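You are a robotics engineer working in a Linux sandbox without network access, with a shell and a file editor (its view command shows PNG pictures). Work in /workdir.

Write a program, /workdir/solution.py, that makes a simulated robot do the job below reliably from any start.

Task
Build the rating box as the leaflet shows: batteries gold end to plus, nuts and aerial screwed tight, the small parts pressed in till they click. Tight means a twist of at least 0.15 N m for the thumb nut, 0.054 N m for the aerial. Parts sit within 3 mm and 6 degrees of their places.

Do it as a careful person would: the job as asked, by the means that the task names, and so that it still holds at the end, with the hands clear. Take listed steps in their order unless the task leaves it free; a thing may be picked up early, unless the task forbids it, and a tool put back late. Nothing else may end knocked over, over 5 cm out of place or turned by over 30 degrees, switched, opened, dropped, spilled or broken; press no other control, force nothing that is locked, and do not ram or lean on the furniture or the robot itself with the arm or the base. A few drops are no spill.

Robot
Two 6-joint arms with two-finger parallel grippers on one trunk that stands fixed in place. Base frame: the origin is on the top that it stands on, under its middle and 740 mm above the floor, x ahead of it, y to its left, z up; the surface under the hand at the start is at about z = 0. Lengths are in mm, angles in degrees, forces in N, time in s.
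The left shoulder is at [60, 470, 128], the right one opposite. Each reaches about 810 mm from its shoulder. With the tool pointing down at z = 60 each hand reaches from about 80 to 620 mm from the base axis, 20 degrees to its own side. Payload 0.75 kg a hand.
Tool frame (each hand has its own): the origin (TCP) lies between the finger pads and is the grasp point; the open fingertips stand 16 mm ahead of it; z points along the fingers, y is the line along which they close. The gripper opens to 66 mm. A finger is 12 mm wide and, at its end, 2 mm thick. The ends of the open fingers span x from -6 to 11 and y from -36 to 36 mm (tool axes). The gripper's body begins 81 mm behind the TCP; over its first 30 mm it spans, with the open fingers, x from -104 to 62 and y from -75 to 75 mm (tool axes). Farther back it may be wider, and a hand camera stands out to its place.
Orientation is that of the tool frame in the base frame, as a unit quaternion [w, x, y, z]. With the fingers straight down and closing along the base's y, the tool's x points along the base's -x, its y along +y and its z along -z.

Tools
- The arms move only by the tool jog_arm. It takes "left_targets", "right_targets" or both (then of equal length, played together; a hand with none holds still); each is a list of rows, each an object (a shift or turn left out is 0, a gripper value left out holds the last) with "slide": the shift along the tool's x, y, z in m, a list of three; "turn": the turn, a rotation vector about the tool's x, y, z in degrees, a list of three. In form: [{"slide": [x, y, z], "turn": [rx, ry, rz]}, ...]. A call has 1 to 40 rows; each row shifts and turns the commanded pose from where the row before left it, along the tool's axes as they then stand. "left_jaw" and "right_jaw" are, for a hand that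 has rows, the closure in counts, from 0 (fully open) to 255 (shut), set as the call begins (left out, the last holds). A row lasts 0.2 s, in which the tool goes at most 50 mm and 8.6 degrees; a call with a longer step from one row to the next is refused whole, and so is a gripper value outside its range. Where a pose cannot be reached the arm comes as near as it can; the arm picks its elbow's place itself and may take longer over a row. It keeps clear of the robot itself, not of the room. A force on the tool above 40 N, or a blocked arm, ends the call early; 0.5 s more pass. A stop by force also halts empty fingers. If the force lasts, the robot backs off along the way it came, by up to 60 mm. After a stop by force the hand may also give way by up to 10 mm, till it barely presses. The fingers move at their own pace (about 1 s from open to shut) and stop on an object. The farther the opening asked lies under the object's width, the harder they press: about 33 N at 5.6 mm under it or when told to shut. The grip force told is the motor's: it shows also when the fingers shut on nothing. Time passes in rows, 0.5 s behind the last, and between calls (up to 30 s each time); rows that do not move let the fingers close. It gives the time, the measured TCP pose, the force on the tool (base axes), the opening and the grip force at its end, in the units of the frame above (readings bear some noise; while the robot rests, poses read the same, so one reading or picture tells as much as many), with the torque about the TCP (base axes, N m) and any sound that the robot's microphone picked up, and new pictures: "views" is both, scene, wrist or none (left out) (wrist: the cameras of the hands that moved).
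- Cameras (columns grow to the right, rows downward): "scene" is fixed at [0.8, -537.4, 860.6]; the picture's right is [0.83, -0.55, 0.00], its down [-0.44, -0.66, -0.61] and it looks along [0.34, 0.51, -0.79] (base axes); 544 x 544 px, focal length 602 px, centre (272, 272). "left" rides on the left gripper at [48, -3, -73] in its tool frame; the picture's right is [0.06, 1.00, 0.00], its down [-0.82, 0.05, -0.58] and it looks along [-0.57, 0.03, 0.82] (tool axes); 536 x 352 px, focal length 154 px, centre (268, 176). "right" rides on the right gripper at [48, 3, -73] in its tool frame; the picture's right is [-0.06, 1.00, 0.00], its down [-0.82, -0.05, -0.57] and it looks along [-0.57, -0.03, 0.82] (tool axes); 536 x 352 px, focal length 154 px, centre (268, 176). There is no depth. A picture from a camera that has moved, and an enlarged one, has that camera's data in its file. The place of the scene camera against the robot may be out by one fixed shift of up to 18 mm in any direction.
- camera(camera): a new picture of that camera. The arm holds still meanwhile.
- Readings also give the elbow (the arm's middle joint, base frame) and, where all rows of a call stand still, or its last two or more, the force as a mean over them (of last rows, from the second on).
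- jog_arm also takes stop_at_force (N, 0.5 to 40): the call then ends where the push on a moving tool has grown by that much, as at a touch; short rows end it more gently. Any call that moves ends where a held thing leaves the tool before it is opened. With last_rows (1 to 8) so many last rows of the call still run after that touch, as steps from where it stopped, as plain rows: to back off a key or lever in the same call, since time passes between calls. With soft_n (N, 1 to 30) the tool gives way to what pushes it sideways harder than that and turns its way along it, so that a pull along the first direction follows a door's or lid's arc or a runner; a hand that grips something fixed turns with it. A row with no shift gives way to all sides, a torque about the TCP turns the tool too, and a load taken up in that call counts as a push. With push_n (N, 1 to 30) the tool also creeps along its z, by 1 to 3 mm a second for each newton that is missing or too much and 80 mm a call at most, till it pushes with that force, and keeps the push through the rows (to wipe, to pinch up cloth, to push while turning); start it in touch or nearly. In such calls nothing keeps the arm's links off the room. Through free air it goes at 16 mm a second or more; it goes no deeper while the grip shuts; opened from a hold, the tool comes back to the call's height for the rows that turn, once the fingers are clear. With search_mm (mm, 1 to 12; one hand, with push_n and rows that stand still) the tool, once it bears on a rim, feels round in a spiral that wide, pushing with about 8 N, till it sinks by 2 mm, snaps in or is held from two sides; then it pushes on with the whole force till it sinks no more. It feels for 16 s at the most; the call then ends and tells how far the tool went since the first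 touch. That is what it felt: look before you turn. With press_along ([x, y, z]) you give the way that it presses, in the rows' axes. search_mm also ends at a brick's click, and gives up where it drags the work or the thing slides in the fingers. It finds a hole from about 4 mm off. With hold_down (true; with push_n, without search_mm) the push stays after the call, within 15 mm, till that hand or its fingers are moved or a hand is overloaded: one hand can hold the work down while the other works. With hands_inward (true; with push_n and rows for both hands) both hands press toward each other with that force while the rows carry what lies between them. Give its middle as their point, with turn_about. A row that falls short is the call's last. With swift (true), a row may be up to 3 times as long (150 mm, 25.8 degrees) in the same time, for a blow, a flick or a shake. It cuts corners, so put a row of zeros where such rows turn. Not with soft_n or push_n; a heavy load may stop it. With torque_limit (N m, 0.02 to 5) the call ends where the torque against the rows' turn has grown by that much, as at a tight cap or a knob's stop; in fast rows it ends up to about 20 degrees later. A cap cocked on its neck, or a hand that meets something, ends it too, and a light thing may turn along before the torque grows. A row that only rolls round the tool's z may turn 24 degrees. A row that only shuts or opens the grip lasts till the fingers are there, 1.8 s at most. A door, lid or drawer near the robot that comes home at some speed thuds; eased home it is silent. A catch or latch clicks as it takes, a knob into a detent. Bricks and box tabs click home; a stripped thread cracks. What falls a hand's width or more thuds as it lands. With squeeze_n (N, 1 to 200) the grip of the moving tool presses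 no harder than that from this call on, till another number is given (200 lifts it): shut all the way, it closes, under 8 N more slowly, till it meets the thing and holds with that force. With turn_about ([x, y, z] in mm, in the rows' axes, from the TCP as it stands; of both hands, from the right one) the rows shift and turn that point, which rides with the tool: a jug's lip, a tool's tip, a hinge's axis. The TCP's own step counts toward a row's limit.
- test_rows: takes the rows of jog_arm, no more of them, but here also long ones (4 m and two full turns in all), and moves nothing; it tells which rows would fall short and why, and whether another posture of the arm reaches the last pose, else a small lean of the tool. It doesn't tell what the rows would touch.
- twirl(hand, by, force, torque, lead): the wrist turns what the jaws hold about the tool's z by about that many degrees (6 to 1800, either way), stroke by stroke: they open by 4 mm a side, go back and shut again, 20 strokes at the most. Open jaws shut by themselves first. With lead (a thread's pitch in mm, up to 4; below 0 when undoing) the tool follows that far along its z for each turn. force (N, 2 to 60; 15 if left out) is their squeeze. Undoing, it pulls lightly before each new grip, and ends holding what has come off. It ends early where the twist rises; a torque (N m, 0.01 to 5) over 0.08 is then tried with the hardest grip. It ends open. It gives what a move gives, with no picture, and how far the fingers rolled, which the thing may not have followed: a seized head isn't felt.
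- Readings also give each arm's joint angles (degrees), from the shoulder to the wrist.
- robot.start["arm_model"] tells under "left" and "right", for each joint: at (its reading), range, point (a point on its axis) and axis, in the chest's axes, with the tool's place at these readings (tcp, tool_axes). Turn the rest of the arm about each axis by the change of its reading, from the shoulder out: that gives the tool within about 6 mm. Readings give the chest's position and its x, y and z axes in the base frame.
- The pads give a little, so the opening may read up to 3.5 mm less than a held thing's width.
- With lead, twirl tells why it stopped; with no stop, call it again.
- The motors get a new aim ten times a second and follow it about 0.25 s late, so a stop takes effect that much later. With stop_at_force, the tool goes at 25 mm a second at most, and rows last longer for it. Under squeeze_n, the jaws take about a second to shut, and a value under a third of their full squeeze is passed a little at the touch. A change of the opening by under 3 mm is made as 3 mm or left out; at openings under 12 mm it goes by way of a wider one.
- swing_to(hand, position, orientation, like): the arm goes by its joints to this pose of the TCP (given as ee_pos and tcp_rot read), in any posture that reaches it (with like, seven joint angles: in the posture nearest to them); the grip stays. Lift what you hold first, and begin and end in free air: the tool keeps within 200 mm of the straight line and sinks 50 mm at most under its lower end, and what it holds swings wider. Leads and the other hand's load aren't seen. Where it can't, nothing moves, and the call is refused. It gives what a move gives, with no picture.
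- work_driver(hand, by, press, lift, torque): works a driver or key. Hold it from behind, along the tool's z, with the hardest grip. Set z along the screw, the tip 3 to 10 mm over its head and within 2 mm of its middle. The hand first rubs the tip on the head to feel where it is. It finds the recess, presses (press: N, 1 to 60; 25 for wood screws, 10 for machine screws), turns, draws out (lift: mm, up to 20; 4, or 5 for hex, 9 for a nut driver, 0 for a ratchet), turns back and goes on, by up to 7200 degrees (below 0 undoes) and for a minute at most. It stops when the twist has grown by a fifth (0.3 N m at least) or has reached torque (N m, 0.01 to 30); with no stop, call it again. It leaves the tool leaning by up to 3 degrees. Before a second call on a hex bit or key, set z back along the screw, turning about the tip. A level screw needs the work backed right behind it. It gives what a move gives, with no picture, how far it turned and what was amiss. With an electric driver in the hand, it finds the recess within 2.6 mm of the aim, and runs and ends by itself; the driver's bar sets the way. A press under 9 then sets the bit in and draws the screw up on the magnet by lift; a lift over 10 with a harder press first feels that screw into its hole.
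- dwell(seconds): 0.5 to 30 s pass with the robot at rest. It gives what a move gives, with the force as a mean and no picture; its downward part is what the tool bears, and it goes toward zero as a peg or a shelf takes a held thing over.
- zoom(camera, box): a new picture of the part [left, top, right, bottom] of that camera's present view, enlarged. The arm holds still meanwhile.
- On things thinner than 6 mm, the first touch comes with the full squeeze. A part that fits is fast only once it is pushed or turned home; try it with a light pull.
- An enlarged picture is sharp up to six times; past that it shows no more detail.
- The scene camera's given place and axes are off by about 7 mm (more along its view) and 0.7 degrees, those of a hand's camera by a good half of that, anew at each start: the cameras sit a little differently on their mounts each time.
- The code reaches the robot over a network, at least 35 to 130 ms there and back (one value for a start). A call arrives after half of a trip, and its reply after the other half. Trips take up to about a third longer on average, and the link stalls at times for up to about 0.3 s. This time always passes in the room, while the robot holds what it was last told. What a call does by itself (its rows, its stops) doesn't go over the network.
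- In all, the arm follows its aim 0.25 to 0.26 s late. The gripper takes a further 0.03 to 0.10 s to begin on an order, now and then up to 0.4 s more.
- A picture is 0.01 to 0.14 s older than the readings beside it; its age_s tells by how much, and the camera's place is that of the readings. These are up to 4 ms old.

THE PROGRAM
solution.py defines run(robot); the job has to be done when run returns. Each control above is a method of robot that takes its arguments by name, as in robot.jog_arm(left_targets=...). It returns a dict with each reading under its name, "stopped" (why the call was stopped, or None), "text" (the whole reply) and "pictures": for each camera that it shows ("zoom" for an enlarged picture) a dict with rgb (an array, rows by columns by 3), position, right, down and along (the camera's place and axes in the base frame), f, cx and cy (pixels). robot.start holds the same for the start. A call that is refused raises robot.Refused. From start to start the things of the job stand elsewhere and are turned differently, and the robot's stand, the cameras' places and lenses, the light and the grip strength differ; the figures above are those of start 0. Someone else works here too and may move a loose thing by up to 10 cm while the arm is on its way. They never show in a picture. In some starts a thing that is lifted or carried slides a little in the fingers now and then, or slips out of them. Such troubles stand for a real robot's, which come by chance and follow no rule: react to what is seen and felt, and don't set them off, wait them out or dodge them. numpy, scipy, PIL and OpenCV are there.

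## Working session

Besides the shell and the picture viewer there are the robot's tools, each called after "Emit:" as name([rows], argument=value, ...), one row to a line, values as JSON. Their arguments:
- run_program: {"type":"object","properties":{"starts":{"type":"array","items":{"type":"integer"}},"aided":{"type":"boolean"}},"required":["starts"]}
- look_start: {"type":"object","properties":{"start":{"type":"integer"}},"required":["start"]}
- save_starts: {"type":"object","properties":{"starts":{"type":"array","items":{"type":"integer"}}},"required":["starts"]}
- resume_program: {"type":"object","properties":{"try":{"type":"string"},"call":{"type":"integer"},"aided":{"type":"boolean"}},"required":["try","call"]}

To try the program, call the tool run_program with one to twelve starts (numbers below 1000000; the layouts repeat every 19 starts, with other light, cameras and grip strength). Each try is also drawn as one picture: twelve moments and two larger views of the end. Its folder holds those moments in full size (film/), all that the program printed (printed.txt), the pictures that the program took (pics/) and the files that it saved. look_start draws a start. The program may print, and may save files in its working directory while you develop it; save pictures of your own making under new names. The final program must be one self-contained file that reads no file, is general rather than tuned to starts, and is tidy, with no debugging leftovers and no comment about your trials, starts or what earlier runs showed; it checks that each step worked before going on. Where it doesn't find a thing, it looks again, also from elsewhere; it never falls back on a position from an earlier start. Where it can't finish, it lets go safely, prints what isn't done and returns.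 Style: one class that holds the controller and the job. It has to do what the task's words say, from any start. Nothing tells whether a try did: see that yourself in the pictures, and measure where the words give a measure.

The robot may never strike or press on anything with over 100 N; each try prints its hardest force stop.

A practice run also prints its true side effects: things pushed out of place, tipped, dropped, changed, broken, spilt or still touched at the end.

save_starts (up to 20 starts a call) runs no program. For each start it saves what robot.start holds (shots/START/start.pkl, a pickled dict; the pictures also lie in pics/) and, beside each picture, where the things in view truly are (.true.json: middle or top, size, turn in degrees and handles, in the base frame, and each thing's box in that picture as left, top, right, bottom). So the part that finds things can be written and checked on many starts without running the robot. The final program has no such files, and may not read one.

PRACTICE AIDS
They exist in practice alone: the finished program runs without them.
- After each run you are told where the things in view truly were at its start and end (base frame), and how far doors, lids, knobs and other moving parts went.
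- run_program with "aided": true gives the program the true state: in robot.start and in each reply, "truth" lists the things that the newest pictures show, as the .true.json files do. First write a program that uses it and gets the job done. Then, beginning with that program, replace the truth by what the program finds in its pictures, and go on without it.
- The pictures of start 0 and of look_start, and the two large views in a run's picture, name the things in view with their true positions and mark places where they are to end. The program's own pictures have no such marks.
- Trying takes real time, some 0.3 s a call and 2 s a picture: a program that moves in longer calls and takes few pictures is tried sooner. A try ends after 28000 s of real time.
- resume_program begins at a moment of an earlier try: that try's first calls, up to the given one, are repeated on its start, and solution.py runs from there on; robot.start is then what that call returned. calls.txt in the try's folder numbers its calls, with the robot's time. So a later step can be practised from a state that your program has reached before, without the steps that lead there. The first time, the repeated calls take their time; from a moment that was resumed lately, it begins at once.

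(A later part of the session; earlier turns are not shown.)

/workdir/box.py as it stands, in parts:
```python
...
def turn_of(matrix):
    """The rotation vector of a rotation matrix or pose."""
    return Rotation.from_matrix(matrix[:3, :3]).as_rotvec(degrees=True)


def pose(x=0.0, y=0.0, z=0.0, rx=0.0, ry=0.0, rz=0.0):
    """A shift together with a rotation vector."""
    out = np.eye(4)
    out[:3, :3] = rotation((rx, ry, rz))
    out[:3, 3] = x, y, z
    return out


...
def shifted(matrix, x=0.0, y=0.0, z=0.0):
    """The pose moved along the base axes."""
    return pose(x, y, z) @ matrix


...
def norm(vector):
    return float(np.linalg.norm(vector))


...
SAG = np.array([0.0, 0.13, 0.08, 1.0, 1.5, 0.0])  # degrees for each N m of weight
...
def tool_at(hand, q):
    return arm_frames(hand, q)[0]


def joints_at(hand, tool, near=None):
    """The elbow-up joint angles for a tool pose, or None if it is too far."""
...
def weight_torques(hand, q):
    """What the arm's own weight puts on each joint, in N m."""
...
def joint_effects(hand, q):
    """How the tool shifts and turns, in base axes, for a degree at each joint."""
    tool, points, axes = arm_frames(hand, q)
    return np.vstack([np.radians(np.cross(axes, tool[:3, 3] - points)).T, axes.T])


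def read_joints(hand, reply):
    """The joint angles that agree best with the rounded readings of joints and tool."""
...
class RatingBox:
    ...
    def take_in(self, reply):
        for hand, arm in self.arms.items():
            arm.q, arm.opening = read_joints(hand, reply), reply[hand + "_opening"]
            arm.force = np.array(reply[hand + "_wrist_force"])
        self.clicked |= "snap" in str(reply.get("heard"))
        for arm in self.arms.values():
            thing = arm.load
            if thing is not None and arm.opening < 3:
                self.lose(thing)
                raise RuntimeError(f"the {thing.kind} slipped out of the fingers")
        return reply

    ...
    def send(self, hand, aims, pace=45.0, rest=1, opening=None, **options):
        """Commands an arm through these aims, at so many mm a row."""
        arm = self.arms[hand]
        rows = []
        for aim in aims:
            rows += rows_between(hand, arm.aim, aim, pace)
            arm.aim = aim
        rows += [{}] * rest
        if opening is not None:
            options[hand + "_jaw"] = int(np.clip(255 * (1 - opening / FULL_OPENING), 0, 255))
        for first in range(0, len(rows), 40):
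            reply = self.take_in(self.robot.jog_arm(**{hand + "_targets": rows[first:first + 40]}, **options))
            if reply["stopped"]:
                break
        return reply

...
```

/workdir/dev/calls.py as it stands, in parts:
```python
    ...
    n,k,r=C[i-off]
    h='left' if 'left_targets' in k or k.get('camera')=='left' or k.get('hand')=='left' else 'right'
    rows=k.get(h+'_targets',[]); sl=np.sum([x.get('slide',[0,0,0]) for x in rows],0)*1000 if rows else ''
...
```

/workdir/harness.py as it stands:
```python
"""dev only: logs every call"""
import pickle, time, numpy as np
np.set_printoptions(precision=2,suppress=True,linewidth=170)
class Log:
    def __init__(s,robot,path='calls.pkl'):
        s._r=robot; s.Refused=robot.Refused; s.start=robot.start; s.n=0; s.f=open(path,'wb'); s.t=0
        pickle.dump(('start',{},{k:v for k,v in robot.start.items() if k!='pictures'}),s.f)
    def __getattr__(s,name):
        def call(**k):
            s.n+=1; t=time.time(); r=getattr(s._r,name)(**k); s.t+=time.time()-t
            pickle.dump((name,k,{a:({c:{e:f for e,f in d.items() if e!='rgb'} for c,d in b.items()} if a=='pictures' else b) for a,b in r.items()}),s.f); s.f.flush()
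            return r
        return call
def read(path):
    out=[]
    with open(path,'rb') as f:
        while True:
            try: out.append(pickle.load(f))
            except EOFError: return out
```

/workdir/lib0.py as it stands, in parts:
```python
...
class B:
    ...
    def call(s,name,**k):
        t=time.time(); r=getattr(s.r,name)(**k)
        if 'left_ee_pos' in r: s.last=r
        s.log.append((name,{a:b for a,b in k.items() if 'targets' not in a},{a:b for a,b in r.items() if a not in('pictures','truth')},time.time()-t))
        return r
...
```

```bash
cd /workdir && cat src/a_head.py | sed -n '1,30p;95,188p'; cat src/b_shapes.py
```

```text
"""Builds the rating box with two soft arms, guided by the cameras on the hands."""
import math
import re
from types import SimpleNamespace

import cv2
import numpy as np
from scipy.linalg import block_diag
from scipy.spatial.transform import Rotation

# Lengths are in mm, angles in degrees, forces in N. Poses are 4 x 4 matrices.

# ---------------------------------------------------------------- poses


def rotation(vector):
    """The rotation matrix of a rotation vector."""
    return cv2.Rodrigues(np.radians(np.asarray(vector, float)))[0]


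def turn_of(matrix):
    """The rotation vector of a rotation matrix or pose."""
    return Rotation.from_matrix(matrix[:3, :3]).as_rotvec(degrees=True)


def pose(x=0.0, y=0.0, z=0.0, rx=0.0, ry=0.0, rz=0.0):
    """A shift together with a rotation vector."""
    out = np.eye(4)
    out[:3, :3] = rotation((rx, ry, rz))
    out[:3, 3] = x, y, z
    wrist = elbow + FOREARM * forearm[:, 0]
    rolled = forearm @ rotation((-side * q[3], 0, 0))
    palm = rolled @ rotation((0, q[4], 0)) @ rotation((-side * q[5], 0, 0))
    tool = np.eye(4)
    tool[:3, :3] = palm[:, ::-1] * (-1, 1, 1)
    tool[:3, 3] = wrist + WRIST_TO_TCP * palm[:, 0]
    points = np.array([shoulder, shoulder, elbow, wrist, wrist, wrist])
    axes = np.array([(0, 0, -side), waist[:, 1], waist[:, 1], -side * forearm[:, 0],
                     rolled[:, 1], -side * palm[:, 0]])
    return tool, points, axes


def tool_at(hand, q):
    return arm_frames(hand, q)[0]


def joints_at(hand, tool, near=None):
    """The elbow-up joint angles for a tool pose, or None if it is too far."""
    side = SIDE[hand]
    x, y, z = tool[:3, 3] - WRIST_TO_TCP * tool[:3, 2] - SHOULDER[hand]
    upper = math.hypot(*UPPER_ARM)
    span = math.sqrt(x * x + y * y + z * z)
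    if not 20.0 < span < upper + FOREARM:
        return None
    lift = math.atan2(z, math.hypot(x, y))
    at_shoulder = math.acos((upper ** 2 + span ** 2 - FOREARM ** 2) / (2 * upper * span))
    at_wrist = math.acos((FOREARM ** 2 + span ** 2 - upper ** 2) / (2 * FOREARM * span))
    q1 = -side * math.degrees(math.atan2(y, x))
    q2 = math.degrees(math.atan2(UPPER_ARM[1], UPPER_ARM[0]) - lift - at_shoulder)
    q3 = math.degrees(at_wrist - lift) + 90 - q2
    forearm = rotation((0, 0, -side * q1)) @ rotation((0, q2 + q3 - 90, 0))
    palm = forearm.T @ (tool[:3, 2::-1] * (1, 1, -1))
    q4 = -side * math.degrees(math.atan2(palm[1, 0], -palm[2, 0]))
    q5 = math.degrees(math.acos(np.clip(palm[0, 0], -1, 1)))
    q6 = -side * math.degrees(math.atan2(palm[0, 1], palm[0, 2]))
    q = np.array([q1, q2, q3, q4, q5, q6])
    if near is not None:
        flipped = np.array([q1, q2, q3, wrap(q4 + 180), -q5, wrap(q6 + 180)])
        q = min((q, flipped), key=lambda option: norm(wrap(option - near)))
        q = near + wrap(q - near)
    return q


def weight_torques(hand, q):
    """What the arm's own weight puts on each joint, in N m."""
    tool, points, axes = arm_frames(hand, q)
    masses = ((0.8, 0.3 * points[1] + 0.7 * points[2], 2), (0.75, 0.45 * points[2] + 0.55 * points[3], 3),
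              (0.9, carry(tool, (-15, 0, -105)), 6))
    torques = np.zeros(6)
    for mass, centre, joints in masses:
        arms = (centre - points[:joints]) / 1000
        torques[:joints] += 9.81 * mass * (arms[:, 0] * axes[:joints, 1] - arms[:, 1] * axes[:joints, 0])
    return torques


def joint_effects(hand, q):
    """How the tool shifts and turns, in base axes, for a degree at each joint."""
    tool, points, axes = arm_frames(hand, q)
    return np.vstack([np.radians(np.cross(axes, tool[:3, 3] - points)).T, axes.T])


def read_joints(hand, reply):
    """The joint angles that agree best with the rounded readings of joints and tool."""
    q = np.delete(np.array(reply[hand + "_joint angles"], float), 2)
    w, x, y, z = reply[hand + "_tcp_rot"]
    tool = tool_at(hand, q)
    turn = turn_of(Rotation.from_quat([x, y, z, w]).as_matrix() @ tool[:3, :3].T)
    miss = np.concatenate([reply[hand + "_ee_pos"] - tool[:3, 3], turn])
    weights = np.array([0.5, 0.5, 0.5, 0.9, 0.9, 0.9])
    effects = joint_effects(hand, q) * weights[:, None]
    return q + np.linalg.solve(effects.T @ effects + np.eye(6), effects.T @ (miss * weights))


def levered(effects, offset):
    """Shifts and turns of a frame, as they show at a point this far from its origin."""
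    return np.vstack([effects[:3] + np.radians(np.cross(effects[3:].T, offset)).T, effects[3:]])


def rows_between(hand, start, end, pace):
    """The rows of jog_arm that lead straight from one set of joint angles to another."""
    count = 1
    while True:
        tools = [tool_at(hand, q) for q in np.linspace(start, end, count + 1)]
        steps = np.array([twist_of(inverse(one) @ two) for one, two in zip(tools, tools[1:])])
        excess = max(np.linalg.norm(steps[:, :3], axis=1).max() / pace, np.linalg.norm(steps[:, 3:], axis=1).max() / 8.3)
        if excess <= 1:
            return [{"slide": (step[:3] / 1000).tolist(), "turn": step[3:].tolist()} for step in steps]
        count = math.ceil(count * excess)


def camera_pose(shot):
    out = pose(*shot["position"])
    out[:3, :3] = Rotation.from_matrix(np.array([shot["right"], shot["down"], shot["along"]], float).T).as_matrix()
    return out


# ---------------------------------------------------------------- shapes


def block(colour, x, y, z, edges="tv"):
    """A box. Its edges to look for: t top rim, b bottom rim, v uprights, h rim of a hole."""
    low, high = np.array([x, y, z], float).T
    return SimpleNamespace(round=False, low=low, high=high, colour=colour, edges=edges)


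def drum(colour, radius, z, edges="tbv", at=(0.0, 0.0)):
    """A cylinder along z."""
    solid = block(colour, (at[0] - radius, at[0] + radius), (at[1] - radius, at[1] + radius), z, edges)
    solid.round, solid.radius, solid.centre = True, radius, np.array(at, float)
    return solid


def about(middle, half):
    return middle - half, middle + half


def on(height):
    """The z range of a mark or a hole drawn on a face."""
    return height - 0.5, height + 0.02


def corners(low, high):
    return np.array([(x, y, z) for x in (low[0], high[0]) for y in (low[1], high[1]) for z in (low[2], high[2])])


def rim_points(solid, top):
    """Points whose hull is the solid, cut off at this height."""
    if not solid.round:
        return corners(solid.low, (*solid.high[:2], top))
    angles = np.linspace(0, 2 * math.pi, 12, endpoint=False)
    rim = solid.centre + solid.radius * np.column_stack([np.cos(angles), np.sin(angles)])
    return np.array([(*point, z) for point in rim for z in (solid.low[2], top)])


def bounds(shape):
    return np.min([solid.low for solid in shape], 0), np.max([solid.high for solid in shape], 0)


def middle_of(shape, placed):
    return carry(placed, np.mean(bounds(shape), 0))


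def first_hit(shape, origins, rays):
    """How many ray lengths away each ray enters the shape (inf if never), and which solid."""
    rays = np.where(np.abs(rays) < 1e-9, 1e-9, rays)
    origins = np.broadcast_to(origins, rays.shape)
    depths = np.empty((len(shape), len(rays)))
    for index, solid in enumerate(shape):
        one, two = (solid.low - origins) / rays, (solid.high - origins) / rays
        enter, leave = np.minimum(one, two).max(1), np.maximum(one, two).min(1)
        if solid.round:
            offset = origins[:, :2] - solid.centre
            square = (rays[:, :2] ** 2).sum(1)
            middle = -(offset * rays[:, :2]).sum(1) / square
            half = np.sqrt(np.maximum(middle ** 2 - ((offset ** 2).sum(1) - solid.radius ** 2) / square, 0))
            enter, leave = np.maximum(enter, middle - half), np.minimum(leave, middle + half)
        depths[index] = np.where((leave > enter) & (leave > 0), enter, np.inf)
    return depths.min(0), depths.argmin(0)


def hidden(shape, points, eye):
    """Which points the shape hides from the eye, all in the shape's frame."""
    rays = points - eye
    return first_hit(shape, eye, rays)[0] < 1 - 0.7 / np.linalg.norm(rays, axis=1)


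def distance_to(shape, points):
    """The distance of each point from the shape, below zero inside it."""
    nearest = np.full(len(points), np.inf)
    for solid in shape:
        gaps = np.maximum(solid.low - points, points - solid.high)
        if solid.round:
            gaps = np.column_stack([np.hypot(*(points[:, :2] - solid.centre).T) - solid.radius, gaps[:, 2]])
        nearest = np.minimum(nearest, np.linalg.norm(np.maximum(gaps, 0), axis=1) + np.minimum(gaps.max(1), 0))
    return nearest


def along_line(start, end, step):
    """Points along a line, each followed by the line's direction."""
    start, end = np.asarray(start, float), np.asarray(end, float)
    length = norm(end - start)
    count = int(np.clip(length / step, 1, 110))
    shares = (np.arange(count)[:, None] + 0.5) / count
    return np.hstack([start + shares * (end - start), np.tile((end - start) / length, (count, 1))])


def outline(shape, eye, step):
    """Points, directions and the edge's number along the edges that the eye can see, in the shape's frame."""
    edges = []
    for solid in shape:
        rims = [z for flag, z in (("t", solid.high[2]), ("h", solid.high[2]), ("b", solid.low[2])) if flag in solid.edges]
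        if solid.round:
            way = eye[:2] - solid.centre
            facing = math.atan2(way[1], way[0])
            arc = 1.7 if "h" in solid.edges else math.pi
            count = int(np.clip(2 * arc * solid.radius / step, 6, 48))
            angles = facing + arc * (2 * (np.arange(count) + 0.5) / count - 1)
            cos, sin, zero = np.cos(angles), np.sin(angles), np.zeros(count)
            lines = [np.column_stack([solid.centre[0] + solid.radius * cos, solid.centre[1] + solid.radius * sin,
                                      zero + z, -sin, cos, zero]) for z in rims]
            graze = math.acos(min(1.0, solid.radius / norm(way)))
            feet = [solid.centre + solid.radius * np.array([math.cos(angle), math.sin(angle)])
                    for angle in (facing - graze, facing + graze)]
        else:
            feet = corners(solid.low, solid.high)[[0, 2, 6, 4], :2]
            lines = [along_line((*feet[i - 1], z), (*feet[i], z), step) for z in rims for i in range(4)]
        if "v" in solid.edges:
            lines += [along_line((*foot, solid.low[2]), (*foot, solid.high[2]), step) for foot in feet]
        edges += [np.column_stack([line, np.full(len(line), len(edges) + number)]) for number, line in enumerate(lines)]
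    edges = np.vstack(edges)
    return edges[~hidden(shape, edges[:, :3], eye)]


def finger_edges(opening):
    """The edges of both fingers that show against the table, in the tool's frame."""
    lines = []
    for side in (-1, 1):
        for start, end, step in (((9.3, 2.8, 13.7), (15.2, 16.2, -16.2), 2.0), ((7.4, -0.1, 16.0), (0.5, -0.1, 16.0), 1.0),
                                 ((-2.1, 0.2, 13.0), (-17.7, 4.6, -29.7), 2.5)):
            ends = (np.array([start, end]) + (0, opening / 2, 0)) * (1, side, 1)
            lines.append(along_line(*ends, step))
    return np.pad(np.vstack(lines), ((0, 0), (0, 1)))


def finger_core(lines, opening):
    """For each point on a finger's edge, a point well inside that finger."""
    return np.column_stack([np.full(len(lines), 2.0), np.sign(lines[:, 1]) * (opening / 2 + 6), np.full(len(lines), -8.0)])


def finger_slices(opening, side, heights):
    """The corners of a finger's cross sections at these z of the tool."""
    points = []
    for z in heights:
        back = FINGERTIP - z
        points += [(x, side * (opening / 2 + y), z) for x in (-1.0 - 0.365 * back, 8.9 + 0.2 * back)
                   for y in (0.1 * back, 1.8 + 0.447 * back)]
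    return np.array(points)


def finger_root(opening, side):
    return corners((-30.0, opening / 2 + 6, -62.0), (28.0, opening / 2 + 60, -44.0)) * (1, side, 1)


def gripper_points(opening):
    """Points on the fingers, the gripper's body and the camera, in the tool's frame."""
    parts = []
    for side in (-1, 1):
        slices = finger_slices(opening, side, (16, 13, 10, 6, 2, -3, -9, -16, -24, -33, -44))
        parts += [slices, (slices[0::4] + slices[2::4]) / 2, (slices[1::4] + slices[3::4]) / 2,
                  np.clip(finger_root(opening, side), -75, 75)]
    body = np.mgrid[-104:62.1:16.6, -75:75.1:18.75, -111:-80:30].reshape(3, -1).T
    wrist = np.mgrid[-45:46:45, -45:46:45, -240:-139:50].reshape(3, -1).T
    return np.vstack(parts + [body, wrist, [(55, 0, -68)]])


# ---------------------------------------------------------------- the things of the job

DECK = 9.3  # top of the chassis plate
ROOF = 43.7  # top of the hood, from its own foot
STUDS = (-152.0, 152.0)
CELLS = (-108.1, -44.1)
BUTTON_COLOURS = ("red", "orange", "yellow", "green", "blue")
BUTTON_HOLES = tuple(-74.0 + 35.0 * index for index in range(5))
ROW = 4.0  # y of the hood's row of holes
LEAFLET_LEAN = 60.0
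KNOB_SHAFT, LENS_HOLE, AERIAL_STUD = -113.3, 98.0, 122.0

SHAPES = {
    "chassis": [block("dark", (-172, 172), (-36, 36), (0, DECK))]
    + [block("dark", about(x, 11.8), (-24.5, 24.5), (DECK, 12.2), "") for x in STUDS]
    + [drum("metal", 3.0, (12, 64.2), "v", (x, 0)) for x in STUDS]
    + [drum("pale", 4.1, (DECK, 20), "tv", (x, y)) for x in (16, 104) for y in (-14, 14)]
    + [drum("pale", 2.0, (20, 26), "v", at) for at in ((16, -14), (104, 14))]
    + [block("metal", about(x + end, 1.35), (-6.05, 6.05), (DECK, 24.4), "t") for x in CELLS for end in (-27.4, 27.4)]
    + [block("red", about(x + 21.1, 4.4), about(-16.2, 4.4), on(DECK), "t") for x in CELLS],
    "hood": [block("pale", (-167.2, 167.2), (-28.1, 28.1), (0, ROOF))]
    + [drum("dark", 10.1, on(ROOF), "h", (x, ROW)) for x in BUTTON_HOLES]
    + [drum("dark", 3.3, on(ROOF), "h", (x, 0)) for x in STUDS]
    + [drum("dark", 4.6, on(ROOF), "h", (LENS_HOLE, ROW)),
       drum("brass", 2.5, (ROOF, 53), "v", (AERIAL_STUD, ROW)),
       drum("metal", 2.85, (ROOF, 55), "tv", (KNOB_SHAFT, ROW)),
       block("dark", (-91.3, 83.3), (-24, -13.4), on(ROOF), "t")],
    "leaflet": [block("pale", (0, 297), (-210, 210), (-3, 0))],
    "board": [block("green", (-52, 52), (-21, 21), (0, 2), "t"),
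              drum("any", 2.6, on(2), "h", (-44, -14)), drum("any", 2.6, on(2), "h", (44, 14)),
              block("dark", about(-24.3, 11.4), (-5.55, 5.55), (2, 7.6), "tb"),
              block("any", about(-24.3, 9.3), (-3.3, 3.3), on(7.6), ""),
              block("dark", about(2, 6), (-6, 6), (2, 3.5), "t"),
              drum("dark", 6.2, (2, 8), "tbv", (28, 0))],
    "battery": [drum("blue", 7, (-24.9, 9.7)), drum("brass", 7, (9.7, 24.1), "tv")],
    "radio": [block("dark", (-9, 9), (-3, 3), (0, 6), ""), block("blue", (-13, 13), (-11, 11), (6, 8), "tb"),
              block("metal", (-12.15, 12.15), (-10.1, 10.1), (8, 16), "tv")],
    "buzzer": [drum("dark", 3.4, (0, 5.4), "v"), drum("dark", 8.8, (5.4, 15)), drum("pale", 1.7, on(15), "t")],
    "nut": [drum("brass", 7.1, (0, 7.3), "v"), drum("brass", 10.8, (7.3, 18)), drum("any", 2.8, on(18), "t")],
    "knob": [drum("dark", 10.3, (0, 17.1)), drum("pale", 8.05, (17.1, 18.4), "t")],
    "lens": [drum("pale", 8.05, (5.2, 20)), drum("dark", 4.5, (1.4, 5.2), "bv"), drum("dark", 3.3, (0, 1.4), "b")],
    "aerial": [drum("dark", 7.5, (0, 27.4)), drum("dark", 4.1, (27.4, 72), "tv"), drum("dark", 3.0, (72, 75), "t")],
    "mast": [drum("dark", 60, (0, 50)), drum("dark", 42, (50, 900))],
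    "arm base": [drum("dark", 108, (0, 22)), drum("dark", 72, (22, 170))],
}
SHAPES.update({colour: [drum(colour, 9.5, (0, 11), "v"), drum(colour, 13.2, (11, 19.3)), drum(colour, 10.5, (19.3, 23.6), "t")]
               for colour in BUTTON_COLOURS})

OWN_COLOUR = {"chassis": "dark", "hood": "pale", "board": "green", "battery": "blue", "radio": "pale",
              "buzzer": "dark", "nut": "brass", "knob": "dark", "lens": "pale", "aerial": "dark",
              **{colour: colour for colour in BUTTON_COLOURS}}
ROUND = ("battery", "buzzer", "nut", "knob", "lens", "aerial") + BUTTON_COLOURS
KINDS = ("chassis", "hood", "board", "battery", "battery", "radio", "buzzer", "nut", "nut") + BUTTON_COLOURS + ("knob", "lens", "aerial")
LAID_OUT = {"board": pose(z=18), "battery": pose(z=15, ry=90), "lens": pose(z=20, rx=180),
            "aerial": pose(z=4)}

# How each thing is held: the height on it of the point between the pads, and that point in the tool's frame.
HOLDS = {"hood": (31, (2, 0, 2)), "board": (1, (3, 0, 11)), "battery": (0, (3, 0, 12.5)), "radio": (11, (3, 0, 11.5)),
         "buzzer": (10, (3, 0, 11)), "nut": (12.6, (1, 0, 8)), "knob": (10, (3, 0, 10)), "lens": (12.5, (3, 0, 15)),
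         "aerial": (23, (1, 0, 12)), **{colour: (16, (3, 0, 13)) for colour in BUTTON_COLOURS}}
# How far above its seat each part first meets its base, and how far above it a loose part comes to rest once it is in.
ENTRIES = {"battery": (10.5, 5.5), "board": (6, 0), "radio": (6, 3.5), "buzzer": (5.5, 1), "hood": (15, 0), "nut": (11.2, 6.1),
           "knob": (11.5, 1), "lens": (5.2, 1), "aerial": (9.3, 5), **{colour: (11, 2) for colour in BUTTON_COLOURS}}
CLICKING = ("battery", "radio", "buzzer", "knob", "lens") + BUTTON_COLOURS
TWISTS = {"nut": (0.2, 0.16), "aerial": (0.09, 0.062)}  # in N m: what to ask for, and what will do if the fingers slip
PITCHES = (0, -10, 10, -20, 20, -32, 35, -55)


def variants(kind, placed):
    """The poses that are as good as this one."""
    return [placed @ pose(rz=spin) for spin in range(0, 360, 15 if kind in ROUND else 180 if kind == "radio" else 360)]


def grips_of(kind, placed):
    """Ways to hold a thing that lies in this pose: a name for the grip, the thing's pose spun to suit it, the tool's pose."""
    height, pad = HOLDS[kind]
    point = carry(placed, (0, 0, height))
    standing = kind in ROUND and abs(placed[2, 2]) > 0.95
    if kind in ROUND and kind != "battery" and not standing:
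        pad = (3, 0, 12)
    pad = np.maximum(pad, (0, 0, FINGERTIP + 2.5 - point[2]))
    if kind in ROUND:
        across = np.cross(placed[:3, 2], (0, 0, 1))
    else:
        across = placed[:3, int(kind != "radio" or abs(placed[2, 1]) < abs(placed[2, 0]) + 0.2)]
    along = math.degrees(math.atan2(across[1], across[0])) + 90
    for yaw in range(0, 360, 15) if standing else (along, along + 180):
        closing = placed[:3, :3].T @ rotation((0, 0, yaw))[:, 1]
        spun = placed @ pose(rz=math.degrees(math.atan2(-closing[0], closing[1]))) if kind in ROUND else placed
        for pitch in PITCHES:
            yield (pitch, standing or yaw), spun, pointing_down(*point, yaw, pitch) @ pose(*-pad)


def upright_grip(kind):
    """The tool's pose in the frame of a standing thing that it holds from straight above."""
    height, pad = HOLDS[kind]
    return pointing_down(0, 0, height) @ pose(*np.negative(pad))


def width_of(kind, grip):
    """How far apart the fingers are with this grip, the tool's pose in the thing's frame."""
    return np.ptp(bounds(SHAPES[kind]), axis=0)[np.abs(grip[:3, 1]).argmax()]


def resting(kind, turn):
    """The pose of a thing that is turned so and touches the table."""
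    points = np.vstack([rim_points(solid, solid.high[2]) for solid in SHAPES[kind]])
    return shifted(turn, *-middle_of(SHAPES[kind], turn)[:2], -carry(turn, points)[:, 2].min())


def laid_out(kind):
    return [LAID_OUT.get(kind, pose())]


def any_rest(kind):
    """All the ways in which a thing may lie: as it was laid out, or on a side of its hull that is under its middle."""
    if kind in ("chassis", "hood"):
        return [pose()]
    shape = SHAPES[kind]
    volumes = [np.prod(solid.high - solid.low) for solid in shape]
    middle = np.average([(solid.low + solid.high) / 2 for solid in shape], 0, volumes)
    leans = np.radians(np.arange(181))
    rests = laid_out(kind)
    for axis in (0, 1) if kind == "radio" else (0,):
        points = np.vstack([corners(solid.low, solid.high) for solid in shape]) - middle
        heights = (np.outer(np.sin(leans), points[:, axis]) - np.outer(np.cos(leans), points[:, 2])).max(1)
        padded = np.pad(heights, 1, "reflect")
        for lean in np.flatnonzero((heights < padded[:-2]) & (heights <= padded[2:])):
            rest = resting(kind, pose(rx=lean) if axis else pose(ry=lean))
            if all(abs(rest[2, 2] - other[2, 2]) + abs(rest[2, 0] - other[2, 0]) + abs(rest[2, 3] - other[2, 3]) / 30 > 0.15 for other in rests):
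                rests.append(rest)
    return rests


def on_table(kind, shift, turn):
    """How far the pose of a thing on the table may be out, given that for its place and heading."""
    raised = kind in LAID_OUT and kind != "lens"
    lean = 0.7 if kind in ("battery", "aerial") else 0.05
    return shift, shift, 1.0 if raised else 0.2, lean, lean, turn


# The leaflet's steps: what goes where on which base.
STEPS = ([("battery", "chassis", pose(x, 0, 20.8, ry=90)) for x in CELLS]
         + [("board", "chassis", pose(60, 0, 20)), ("radio", "board", pose(-24.3, 0, 2)), ("buzzer", "board", pose(28, 0, 2.6)),
            ("hood", "chassis", pose(z=DECK))]
         + [("nut", "hood", pose(x, 0, ROOF)) for x in STUDS]
         + [(colour, "hood", pose(x, ROW, ROOF - 11)) for colour, x in zip(BUTTON_COLOURS, BUTTON_HOLES)]
         + [("knob", "hood", pose(KNOB_SHAFT, ROW, ROOF + 0.6)), ("lens", "hood", pose(LENS_HOLE, ROW, ROOF - 5.2)),
            ("aerial", "hood", pose(AERIAL_STUD, ROW, ROOF))])
```

```bash
cd /workdir && sed -n '66,94p' src/a_head.py; cat src/f_survey.py
```

```text
def pointing_down(x, y, z, yaw=0.0, pitch=0.0):
    """A tool pose with the fingers down; pitch leans it about the closing axis."""
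    return pose(x, y, z, rz=yaw) @ pose(ry=180.0 + pitch)


# ---------------------------------------------------------------- the arms

SIDE = {"left": 1.0, "right": -1.0}
OTHER = {"left": "right", "right": "left"}
SHOULDER = {"left": np.array([60.0, 470.0, 128.0]), "right": np.array([60.0, -470.0, 128.0])}
UPPER_ARM = (59.55, 300.0)
FOREARM = 300.0
WRIST_TO_TCP = 199.7
JOINT_LOW = np.array([-170.0, -100.0, 20.0, -170.0, -100.0, -168.0])
JOINT_HIGH = np.array([170.0, 67.0, 172.0, 170.0, 122.0, 168.0])
FRICTION = np.array([0.35, 0.68, 0.33, 0.12, 0.12, 0.38])  # lag of a moving joint behind its aim
SAG = np.array([0.0, 0.13, 0.08, 1.0, 1.5, 0.0])  # degrees for each N m of weight
FULL_OPENING = 66.0
FINGERTIP = 16.0


def arm_frames(hand, q):
    """The tool's pose at these joint angles, and a point and the direction of each axis."""
    side = SIDE[hand]
    shoulder = SHOULDER[hand]
    waist = rotation((0, 0, -side * q[0]))
    elbow = shoulder + waist @ rotation((0, q[1], 0)) @ (UPPER_ARM[0], 0, UPPER_ARM[1])
    forearm = waist @ rotation((0, q[1] + q[2] - 90, 0))

    # ------------------------------------------------------------ looking round

    def shoot(self, hand, box=None):
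        reply = self.robot.zoom(camera=hand, box=box) if box else self.robot.camera(camera=hand)
        return self.develop(hand, next(iter(reply["pictures"].values())))

    def look_at(self, hand, points, margin=8.0, zoom=3.0):
        """An enlarged picture that holds these points with so many mm round them."""
        arm = self.arms[hand]
        whole = SimpleNamespace(camera=self.where(arm.camera), focus=arm.focus, centre=arm.size / 2)
        pixels = np.clip(project(whole, np.vstack([points + shift for shift in corners((-margin,) * 3, (margin,) * 3)])), 0, arm.size)
        size = arm.size * np.clip((np.ptp(pixels, axis=0) / arm.size).max(), 1 / zoom, 1)
        corner = np.clip((pixels.min(0) + pixels.max(0) - size) / 2, 0, arm.size - size)
        return self.shoot(hand, np.rint([*corner, *(corner + size)]).astype(int).tolist())

    def calibrate(self, hand):
        """Measures where the hand's camera sits, over a plain part of the table."""
        arm = self.arms[hand]
        for x, y, yaw in ((200, 400, 0), (300, 420, -60), (280, 280, 50)):
            self.travel(hand, pointing_down(x, SIDE[hand] * y, 260, SIDE[hand] * yaw))
            pictures = []
            for opening in (10, FULL_OPENING):
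                self.set_jaws(hand, opening, rest=3)
                pictures.append((self.shoot(hand, FINGER_BOX), arm.opening))
            arm.camera.pose = arm.given_mount
            if self.measure_mount(pictures):
                return
        raise RuntimeError(f"the {hand} camera does not show the fingers clearly")

    def overview(self, hand, x, y, yaw, pitch):
        """Takes a picture from high up and measures the large things in it."""
        self.travel(hand, pointing_down(x, SIDE[hand] * y, 270, SIDE[hand] * yaw, pitch))
        picture = self.shoot(hand, OVERVIEW_BOX)
        self.take_stock(picture, (self.chassis, self.hood))
        return picture

    def take_stock(self, picture, things):
        for thing in things:
            if thing.pose is None:
                found = self.spot(picture, thing, laid_out(thing.kind), self.open_table(picture))
                if found and found[0][0] > 0.76:
                    self.put(thing, None, found[0][1], on_table(thing.kind, 30, 5))
            if thing.pose is not None:
                self.track(picture, thing)

    def recalled(self, pictures):
        """Goes through earlier pictures, with the estimate put back to the posture in which each was taken."""
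        for picture in pictures:
            arm = self.arms[picture.hand]
            now, arm.q = arm.q, picture.q
            self.rattle(picture.hand, 0)
            picture.camera = self.where(arm.camera)
            yield picture
            arm.q = now
            self.rattle(picture.hand, 0)

    def sort_out(self, pictures, wanted, rests):
        """Gives each wanted thing the place at which the pictures, taken together, show it best."""
        sightings = []
        for picture in self.recalled(pictures):
            picture.allowed = self.open_table(picture)
            for kind, thing in {thing.kind: thing for thing in wanted}.items():
                sightings += [(kind, *each, picture) for each in self.spot(picture, thing, rests(kind), picture.allowed)]
        ranked = []
        for kind, score, placed, _ in sightings:
            centre = middle_of(SHAPES[kind], placed)
            scores = []
            for picture in pictures:
                near = [each[1] for each in sightings if each[0] == kind and each[3] is picture
                        and norm(middle_of(SHAPES[kind], each[2]) - centre) < 24]
                rows, columns, inside = pixel_at(picture.allowed, project(picture, centre + corners((-12, -12, 0), (12, 12, 0))))
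                if near or (inside & picture.allowed[rows, columns]).all():
                    scores.append(max(near, default=0.55))
            ranked.append((0.5 * score + 0.5 * np.mean(scores), kind, placed, centre))
        for score, kind, placed, centre in sorted(ranked, key=lambda each: -each[0]):
            thing = next((each for each in wanted if each.kind == kind and each.pose is None), None)
            taken = any(distance_to(other.shape, carry(inverse(self.where(other)), centre[None]))[0] < 16 for other in self.known())
            if thing is not None and score > 0.7 and not taken:
                self.put(thing, None, placed, on_table(kind, 8, 5))
        for picture in self.recalled(pictures):
            for thing in wanted:
                if thing.pose is not None:
                    self.track(picture, thing, 0.7)

    def map_table(self, pictures):
        """Notes where the table is not plain, and finds the leaflet by the part of it that it covers."""
        points = grid_points()
        plain, bare, paper = np.zeros((3, *GRID_SIZE), bool)
        for picture in self.recalled(pictures):
            allowed = self.open_table(picture)
            rough = cv2.morphologyEx(np.log(picture.rgb.mean(2) + 10), cv2.MORPH_GRADIENT, np.ones((5, 5))) > 0.14
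            rows, columns, inside = pixel_at(allowed, project(picture, points))
            wood, pale = (inside & (allowed & (picture.colours[COLOURS.index(name)] > 0.3))[rows, columns] for name in ("wood", "pale"))
            plain |= widened((~wood | rough[rows, columns]).astype(np.uint8), 6) == 0
            bare |= wood
            paper |= pale
        self.clutter = ~plain & (widened(height_map([(self.hood.shape, self.hood.pose)]), 24) == 0)
        foot = leaflet_foot(np.where(bare, -1.0, paper))
        if foot is not None:
            self.fixtures.append((SHAPES["leaflet"], foot @ pose(ry=-LEAFLET_LEAN)))

    def survey(self):
        """Finds all the things on the table."""
        pictures = []
        mapped = False
        for views in VIEWS:
            for hand in SIDE:
                pictures += [self.overview(hand, *view) for view in views]
                self.park(hand)
            if self.chassis.pose is None or self.hood.pose is None:
                continue
            if not mapped:
                self.map_table(pictures)
                mapped = True
            self.sort_out(pictures, [thing for thing in self.things if thing.pose is None], laid_out)
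            if len(self.known()) == len(self.things):
                return

    def lose(self, thing):
        """Forgets where a thing is, but for the place at which to begin looking for it."""
        thing.last_place = self.where(thing)[:3, 3]
        for arm in self.arms.values():
            if arm.load is thing:
                arm.load = None
        thing.parent = thing.pose = None

    def examine(self, thing):
        """Finds out from near by how a thing lies. Gives whether it is there at all."""
        centre = middle_of(thing.shape, thing.pose)
        room, body = self.room(), self.body(FULL_OPENING)
        views = [(hand, pointing_down(*centre, yaw, pitch) @ pose(x=-12, z=-60)) for hand in SIDE for yaw in range(0, 360, 30) for pitch in PITCHES[:6]]
        hand, tool = min(views, key=lambda view: self.strain(*view, room, body))
        self.lose(thing)
        self.park(OTHER[hand])
        self.travel(hand, tool, opening=FULL_OPENING)
        picture = self.look_at(hand, centre[None], 15 + np.ptp(bounds(thing.shape), axis=0).max() / 2)
        found = self.spot(picture, thing, any_rest(thing.kind), self.open_table(picture), 8)
        if found and found[0][0] > 0.7:
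            self.put(thing, None, found[0][1], (8, 8, 0.7, 1.5, 1.5, 5))
            if self.track(picture, thing):
                return True
        thing.pose = None
        return False

    def find(self, thing):
        """Looks for a thing all over the table, first where it last was."""
        def distance(choice):
            hand, (x, y, yaw, pitch) = choice
            middle = carry(pointing_down(x, SIDE[hand] * y, 0, SIDE[hand] * yaw), (5 * pitch - 30, 0, 0))
            return norm((middle - thing.last_place)[:2]) + abs(yaw)

        choices = sorted(((hand, view) for hand in SIDE for views in VIEWS for view in views), key=distance)
        pictures = []
        for first in range(0, len(choices), 3):
            for hand, view in choices[first:first + 3]:
                self.park(OTHER[hand])
                pictures.append(self.overview(hand, *view))
            if thing.pose is None:
                self.sort_out(pictures[-6:], [thing], any_rest)
            if thing.pose is not None and (thing.kind in ("chassis", "hood") or self.examine(thing)):
                return
        raise RuntimeError(f"the {thing.kind} is nowhere to be seen")
```

```bash
cd /workdir && cat > dev/stiff.py <<'EOF'
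import sys,glob; sys.path[:0]=['/workdir']
from harness import *
from box import *
D=[]
for f in glob.glob('runs/04[12]*/calls.pkl'):
    C=read(f); last=None
    for n,k,r in C:
        if 'left_ee_pos' not in r: continue
        if n=='jog_arm' and last is not None and 'push_n' not in k and not r['stopped']:
            h='left' if 'left_targets' in k else 'right'
            M=np.eye(4)
            for x in k[h+'_targets']: M=M@pose(*(1000*np.array(x.get('slide',[0,0,0]))),*x.get('turn',[0,0,0]))
            g=lambda r:(read_joints(h,r),np.array(r[h+'_wrist_force']),np.array(r[h+'_wrist_torque']))
            if norm(M[:3,3])<80 and norm(turn_of(M))<15: D.append((h,M,g(last),g(r)))
        last=r
def tau(h,q,F,T):
    E=joint_effects(h,q); return np.degrees(E[:3]).T@F/1000+E[3:].T@T
c=np.array([.2,.2,.2,1,1,1.])
big=np.array([norm(a[1]-b[1])>6 for h,M,a,b in D]); print(len(D),big.sum())
for it in range(4):
    X=[];Y=[]
    for h,M,a,b in D:
        a0=a[0]-SAG*weight_torques(h,a[0])-c*tau(h,*a)
        a1=joints_at(h,tool_at(h,a0)@M,a0)
        Y.append((a1-b[0]+SAG*weight_torques(h,b[0]))-(a0-a[0]+SAG*weight_torques(h,a[0]))); X.append(-(tau(h,*b)-tau(h,*a)))
    X=np.array(X);Y=np.array(Y)
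    c=(X*Y)[big].sum(0)/(X*X)[big].sum(0)
    print(c,'res big',(Y-c*X)[big].std(0),'of',Y[big].std(0),'small',(Y-c*X)[~big].std(0),'of',Y[~big].std(0),'csmall',(X*Y)[~big].sum(0)/(X*X)[~big].sum(0))
import matplotlib; matplotlib.use('Agg'); import matplotlib.pyplot as P
f,A=P.subplots(2,3,figsize=(12,7))
for j,a in enumerate(A.ravel()): a.plot(X[~big,j],Y[~big,j],'.',ms=2); a.plot(X[big,j],Y[big,j],'r.')
P.savefig('v/a.png')
EOF
python dev/stiff.py
```

```text
1222 94
[0.33 0.24 0.32 0.51 0.43 2.36] res big [0.19 0.77 0.49 0.16 0.36 0.26] of [0.27 1.21 0.91 0.24 0.52 0.29] small [0.19 0.48 0.37 0.17 0.28 0.27] of [0.17 0.55 0.42 0.16 0.29 0.28] csmall [0.05 0.46 0.33 0.01 0.29 2.45]
[0.33 0.24 0.32 0.47 0.46 2.45] res big [0.19 0.76 0.51 0.16 0.37 0.26] of [0.27 1.21 0.9  0.23 0.55 0.29] small [0.19 0.48 0.37 0.17 0.28 0.27] of [0.17 0.55 0.43 0.16 0.29 0.28] csmall [0.05 0.46 0.35 0.01 0.28 2.45]
[0.33 0.24 0.32 0.47 0.46 2.46] res big [0.19 0.76 0.51 0.16 0.37 0.26] of [0.27 1.21 0.9  0.23 0.54 0.29] small [0.19 0.48 0.37 0.17 0.28 0.27] of [0.17 0.55 0.43 0.16 0.29 0.28] csmall [0.05 0.46 0.35 0.01 0.28 2.45]
[0.33 0.24 0.32 0.47 0.46 2.46] res big [0.19 0.76 0.51 0.16 0.37 0.26] of [0.27 1.21 0.9  0.23 0.54 0.29] small [0.19 0.48 0.37 0.17 0.28 0.27] of [0.17 0.55 0.43 0.16 0.29 0.28] csmall [0.05 0.46 0.35 0.01 0.28 2.45]Traceback (most recent call last):
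  File "/workdir/dev/stiff.py", line 29, in <module>
    import matplotlib; matplotlib.use('Agg'); import matplotlib.pyplot as P
    ^^^^^^^^^^^^^^^^^
ModuleNotFoundError: No module named 'matplotlib'
```

```bash
cd /workdir && cat > dev/stiff.py <<'EOF'
import sys,glob; sys.path[:0]=['/workdir']
from harness import *
from box import *
D=[]
for f in glob.glob('runs/04[12]*/calls.pkl'):
    C=read(f); last=None; pushed=None
    for i,(n,k,r) in enumerate(C):
        if 'left_ee_pos' not in r: continue
        h='left' if 'left_targets' in k else 'right'
        g=lambda r:(read_joints(h,r),np.array(r[h+'_wrist_force']),np.array(r[h+'_wrist_torque']))
        if 'push_n' in k: pushed=(k['push_n'],r) if not r['stopped'] else None
        elif n=='jog_arm' and pushed:
            M=np.eye(4)
            for x in k[h+'_targets']: M=M@pose(*(1000*np.array(x.get('slide',[0,0,0]))),*x.get('turn',[0,0,0]))
            if norm(M[:3,3])>5:
                D.append((h,M,g(pushed[1]),g(r),pushed[0],f[5:16],i)); pushed=None
        else: pushed=None
X=[];Y=[];S=[]
for h,M,a,b,P,f,i in sorted(D,key=lambda d:d[4]):
    T=tool_at(h,a[0]); cmd=T[:3,:3]@M[:3,3]; act=(tool_at(h,b[0])-T)[:3,3]
    E=joint_effects(h,a[0]); 
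    a1=joints_at(h,T@M,a[0]); y=a1-b[0]
    up=np.sign(joints_at(h,shifted(T,z=10),a[0])-a[0])
    x=np.degrees(E[:3]).T@np.array([0,0,P])/1000
    print(f,i,P,a[1],b[1],'cmd-act',(cmd-act).round(1),'joint',y.round(2),'tau',x.round(1))
EOF
python dev/stiff.py | awk 'NR%2==0' | cut -c1-200
```

```text
042_start1/ 161 3 [ 0.2 -0.6  0.7] [-0.4  0.4 -0.1] cmd-act [ 0.4 -3.7  6.4] joint [ 0.03 -0.67 -0.34  0.   -0.1  -0.09] tau [ 0.  -1.3 -0.8 -0.  -0.   0. ]
042_start2/ 116 5 [-1.4  3.8 11.9] [-0.2 -0.3 -2.1] cmd-act [ 2.8 -3.7 18.5] joint [ 0.02 -1.79 -0.97 -0.16  0.87  0.2 ] tau [ 0.  -2.2 -1.3 -0.  -0.   0. ]
042_start2/ 498 5 [ 0.9 -0.3  7.9] [-0.6 -0.1 -1.7] cmd-act [ 1.8 -3.7 18.1] joint [-0.02 -1.54 -1.11  0.13  0.54 -0.22] tau [ 0.  -2.3 -1.4 -0.1 -0.   0. ]
042_start1/ 252 5 [-1.4 -1.9 10.5] [ 0.6 -0.9 -1.3] cmd-act [ 3.3  5.6 19.8] joint [ 0.01 -1.41 -1.53  0.08  0.88  0.54] tau [ 0.  -2.4 -1.5  0.  -0.1  0. ]
041_start2/ 118 5 [ 1.3 -1.4  3.7] [ 0.7  0.6 -1.8] cmd-act [ 3.1 -4.7 13.3] joint [ 0.03 -1.56 -0.22 -0.1  -0.66  0.  ] tau [ 0.  -2.2 -1.3 -0.  -0.   0. ]
041_start0/ 109 5 [-2.8  3.1  6.8] [ 0.7  0.2 -0.7] cmd-act [ 2.8 -4.4 26.6] joint [ 0.01 -2.4  -0.21  0.11 -0.46  0.03] tau [ 0.  -3.  -1.7  0.2 -0.2 -0. ]
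041_start0/ 134 5 [-2.1  1.6  6.2] [ 1.5 -3.  -0.2] cmd-act [ 2.1 -3.6 18.4] joint [ 0.04 -1.33 -0.97 -0.03  0.44  0.75] tau [ 0.  -2.8 -1.6  0.1 -0.1  0. ]
042_start0/ 119 5 [-2.1  3.5  8.2] [-0.6  0.6 -1. ] cmd-act [ 3.4 -3.9 25.7] joint [ 0.02 -1.82 -1.27 -0.31  0.68  0.51] tau [ 0.  -3.  -1.7  0.2 -0.3 -0. ]
041_start2/ 131 8 [-4.3  5.  12.2] [ 0.6 -0.1 -0.9] cmd-act [-1.  -5.5 19.1] joint [ 0.45 -2.19 -0.51  0.11  0.42  0.13] tau [ 0.  -3.5 -2.1 -0.  -0.  -0. ]
042_start2/ 86 10 [-1.2  1.9 11.8] [ 0.   0.1 -1.9] cmd-act [ 1.5 -4.1 27.2] joint [ 0.05 -2.33 -1.09 -0.01  0.88 -0.21] tau [ 0.  -5.3 -2.9 -0.1  0.  -0. ]
042_start1/ 113 10 [-2.5  4.4 12.2] [ 0.1 -0.4 -2.4] cmd-act [ 1.6 -5.2 30.2] joint [ 0.04 -2.58 -0.91  0.22  0.44  0.15] tau [ 0.  -5.6 -3.2  0.2 -0.3  0. ]
042_start1/ 467 10 [-2.  -5.8 10.3] [-0.1 -0.2 -1.3] cmd-act [ 2.4  3.3 24.6] joint [-0.   -1.9  -1.12 -0.14  0.67  0.04] tau [ 0.  -5.5 -3.4 -0.  -0.5 -0. ]
042_start1/ 556 10 [-0.7  0.7  4.6] [-0.3  0.5 -1.6] cmd-act [ 1.9  4.9 19.8] joint [ 0.04 -1.48 -1.37  0.21  0.41 -0.14] tau [ 0.  -4.9 -2.9 -0.1  0.   0. ]
041_start2/ 93 10 [-1.8  1.4 11.3] [ 0.  -1.3 -1.4] cmd-act [ 2.3 -4.8 24.3] joint [ 0.05 -1.76 -1.56 -0.14  1.05  0.1 ] tau [ 0.  -5.3 -2.9 -0.1  0.   0. ]
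041_start0/ 88 10 [-4.3  4.  13.2] [ 0.1 -0.4 -1.1] cmd-act [ 3.2 -4.  25.4] joint [ 0.01 -2.   -1.56 -0.06  1.31  0.02] tau [ 0.  -5.  -2.7  0.   0.1  0. ]
042_start3/ 143 10 [-1.8  1.2 13.4] [-0.3 -0.2 -1.4] cmd-act [ 3.4 -4.2 19.8] joint [-0.09 -2.22 -0.81  0.07  0.46 -0.75] tau [ 0.  -4.1 -2.3 -0.2  0.3 -0. ]
042_start0/ 420 10 [-3.5 -4.8 11.4] [ 0.4  0.3 -0.8] cmd-act [ 1.9  4.7 29. ] joint [ 0.05 -1.95 -1.42  0.14  0.45  0.38] tau [ 0.  -6.  -3.6  0.4 -0.7  0. ]
042_start0/ 471 10 [-1.4 -1.7 11.1] [-0.2 -0.3 -1.5] cmd-act [ 1.8  3.8 26.4] joint [ 0.04 -1.99 -1.35  0.12  0.69  0.78] tau [ 0.  -5.5 -3.2  0.1 -0.3 -0. ]
042_start2/ 172 15 [-2.2  2.1 18.9] [ 0.1 -0.7 -1.2] cmd-act [ 5.1 -8.2 24.2] joint [ 0.02 -2.47 -1.29  0.07  0.14  0.1 ] tau [ 0.  -6.2 -4.1 -0.1 -0.3  0. ]
042_start2/ 471 15 [ 0.7  0.7 14. ] [ 0.8  1.4 -0.9] cmd-act [ 4.3  8.  35.6] joint [ 0.03 -2.41 -2.11 -0.17  0.4   0.58] tau [ 0.  -8.3 -5.1  0.2 -0.8  0. ]
042_start1/ 221 15 [-2.8 -2.4 17.3] [ 0.1  0.3 -1.4] cmd-act [ 6.5  7.9 23.4] joint [-0.01 -2.2  -1.6  -0.01  0.43 -0.03] tau [ 0.  -6.1 -4.1 -0.1 -0.3  0. ]
042_start0/ 89 15 [-3.3  3.5 16.9] [ 0.  -0.3 -1.6] cmd-act [ 3.  -4.9 29. ] joint [ 0.03 -2.64 -1.16  0.09  0.92 -0.02] tau [ 0.  -7.5 -4.1  0.   0.1 -0. ]
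042_start0/ 171 15 [-1.7 -0.9 16.1] [ 0.1  0.3 -1.6] cmd-act [ 7.  10.2 33.6] joint [ 0.02 -2.48 -2.12  0.2   0.47 -0.08] tau [ 0.  -7.6 -4.8 -0.1 -0.7  0. ]
042_start1/ 489 20 [ 0.6  3.  18.1] [-1.  -1.3 -0.7] cmd-act [ 6.8 11.9 37.7] joint [ 0.09 -2.43 -2.15 -0.3  -0.79  0.26] tau [  0.  -11.1  -7.1  -0.1  -1.5   0. ]
042_start1/ 563 20 [-2.5 -2.9 21.8] [-1.2 -1.4 -0.8] cmd-act [ 5.2  7.2 33.9] joint [ 0.   -2.22 -2.87 -0.15  1.48 -0.14] tau [ 0.  -9.9 -5.8 -0.1 -0.  -0. ]
042_start3/ 208 20 [-3.2  4.2 20.3] [-0.6  1.  -1. ] cmd-act [ 3.6 -5.6 29.8] joint [-0.03 -2.64 -1.51 -0.01  1.05 -0.45] tau [ 0.  -9.7 -5.1 -0.4  0.6  0. ]
042_start2/ 530 26 [ 3.7  5.4 26.7] [0.1 0.4 3.7] cmd-act [10.8 11.9 48.4] joint [-0.43 -2.61 -2.93  0.22 -0.66  1.19] tau [  0.  -16.   -9.8   1.1  -2.1  -0. ]
042_start3/ 97 26 [-4.4  4.7 35.8] [ 0.4 -0.3 -1.3] cmd-act [ 11.1 -13.3  37.1] joint [-0.06 -3.18 -2.89  0.08  1.29  0.71] tau [  0.  -10.9  -7.1   0.4  -0.6  -0. ]
042_start3/ 201 26 [-2.3  5.9 28.8] [ 0.8 -0.3 -1.4] cmd-act [ 5.4 -7.7 40.6] joint [-0.02 -3.24 -2.63 -0.16  2.02 -0.72] tau [  0.  -12.6  -6.7  -0.5   0.7   0. ]
```

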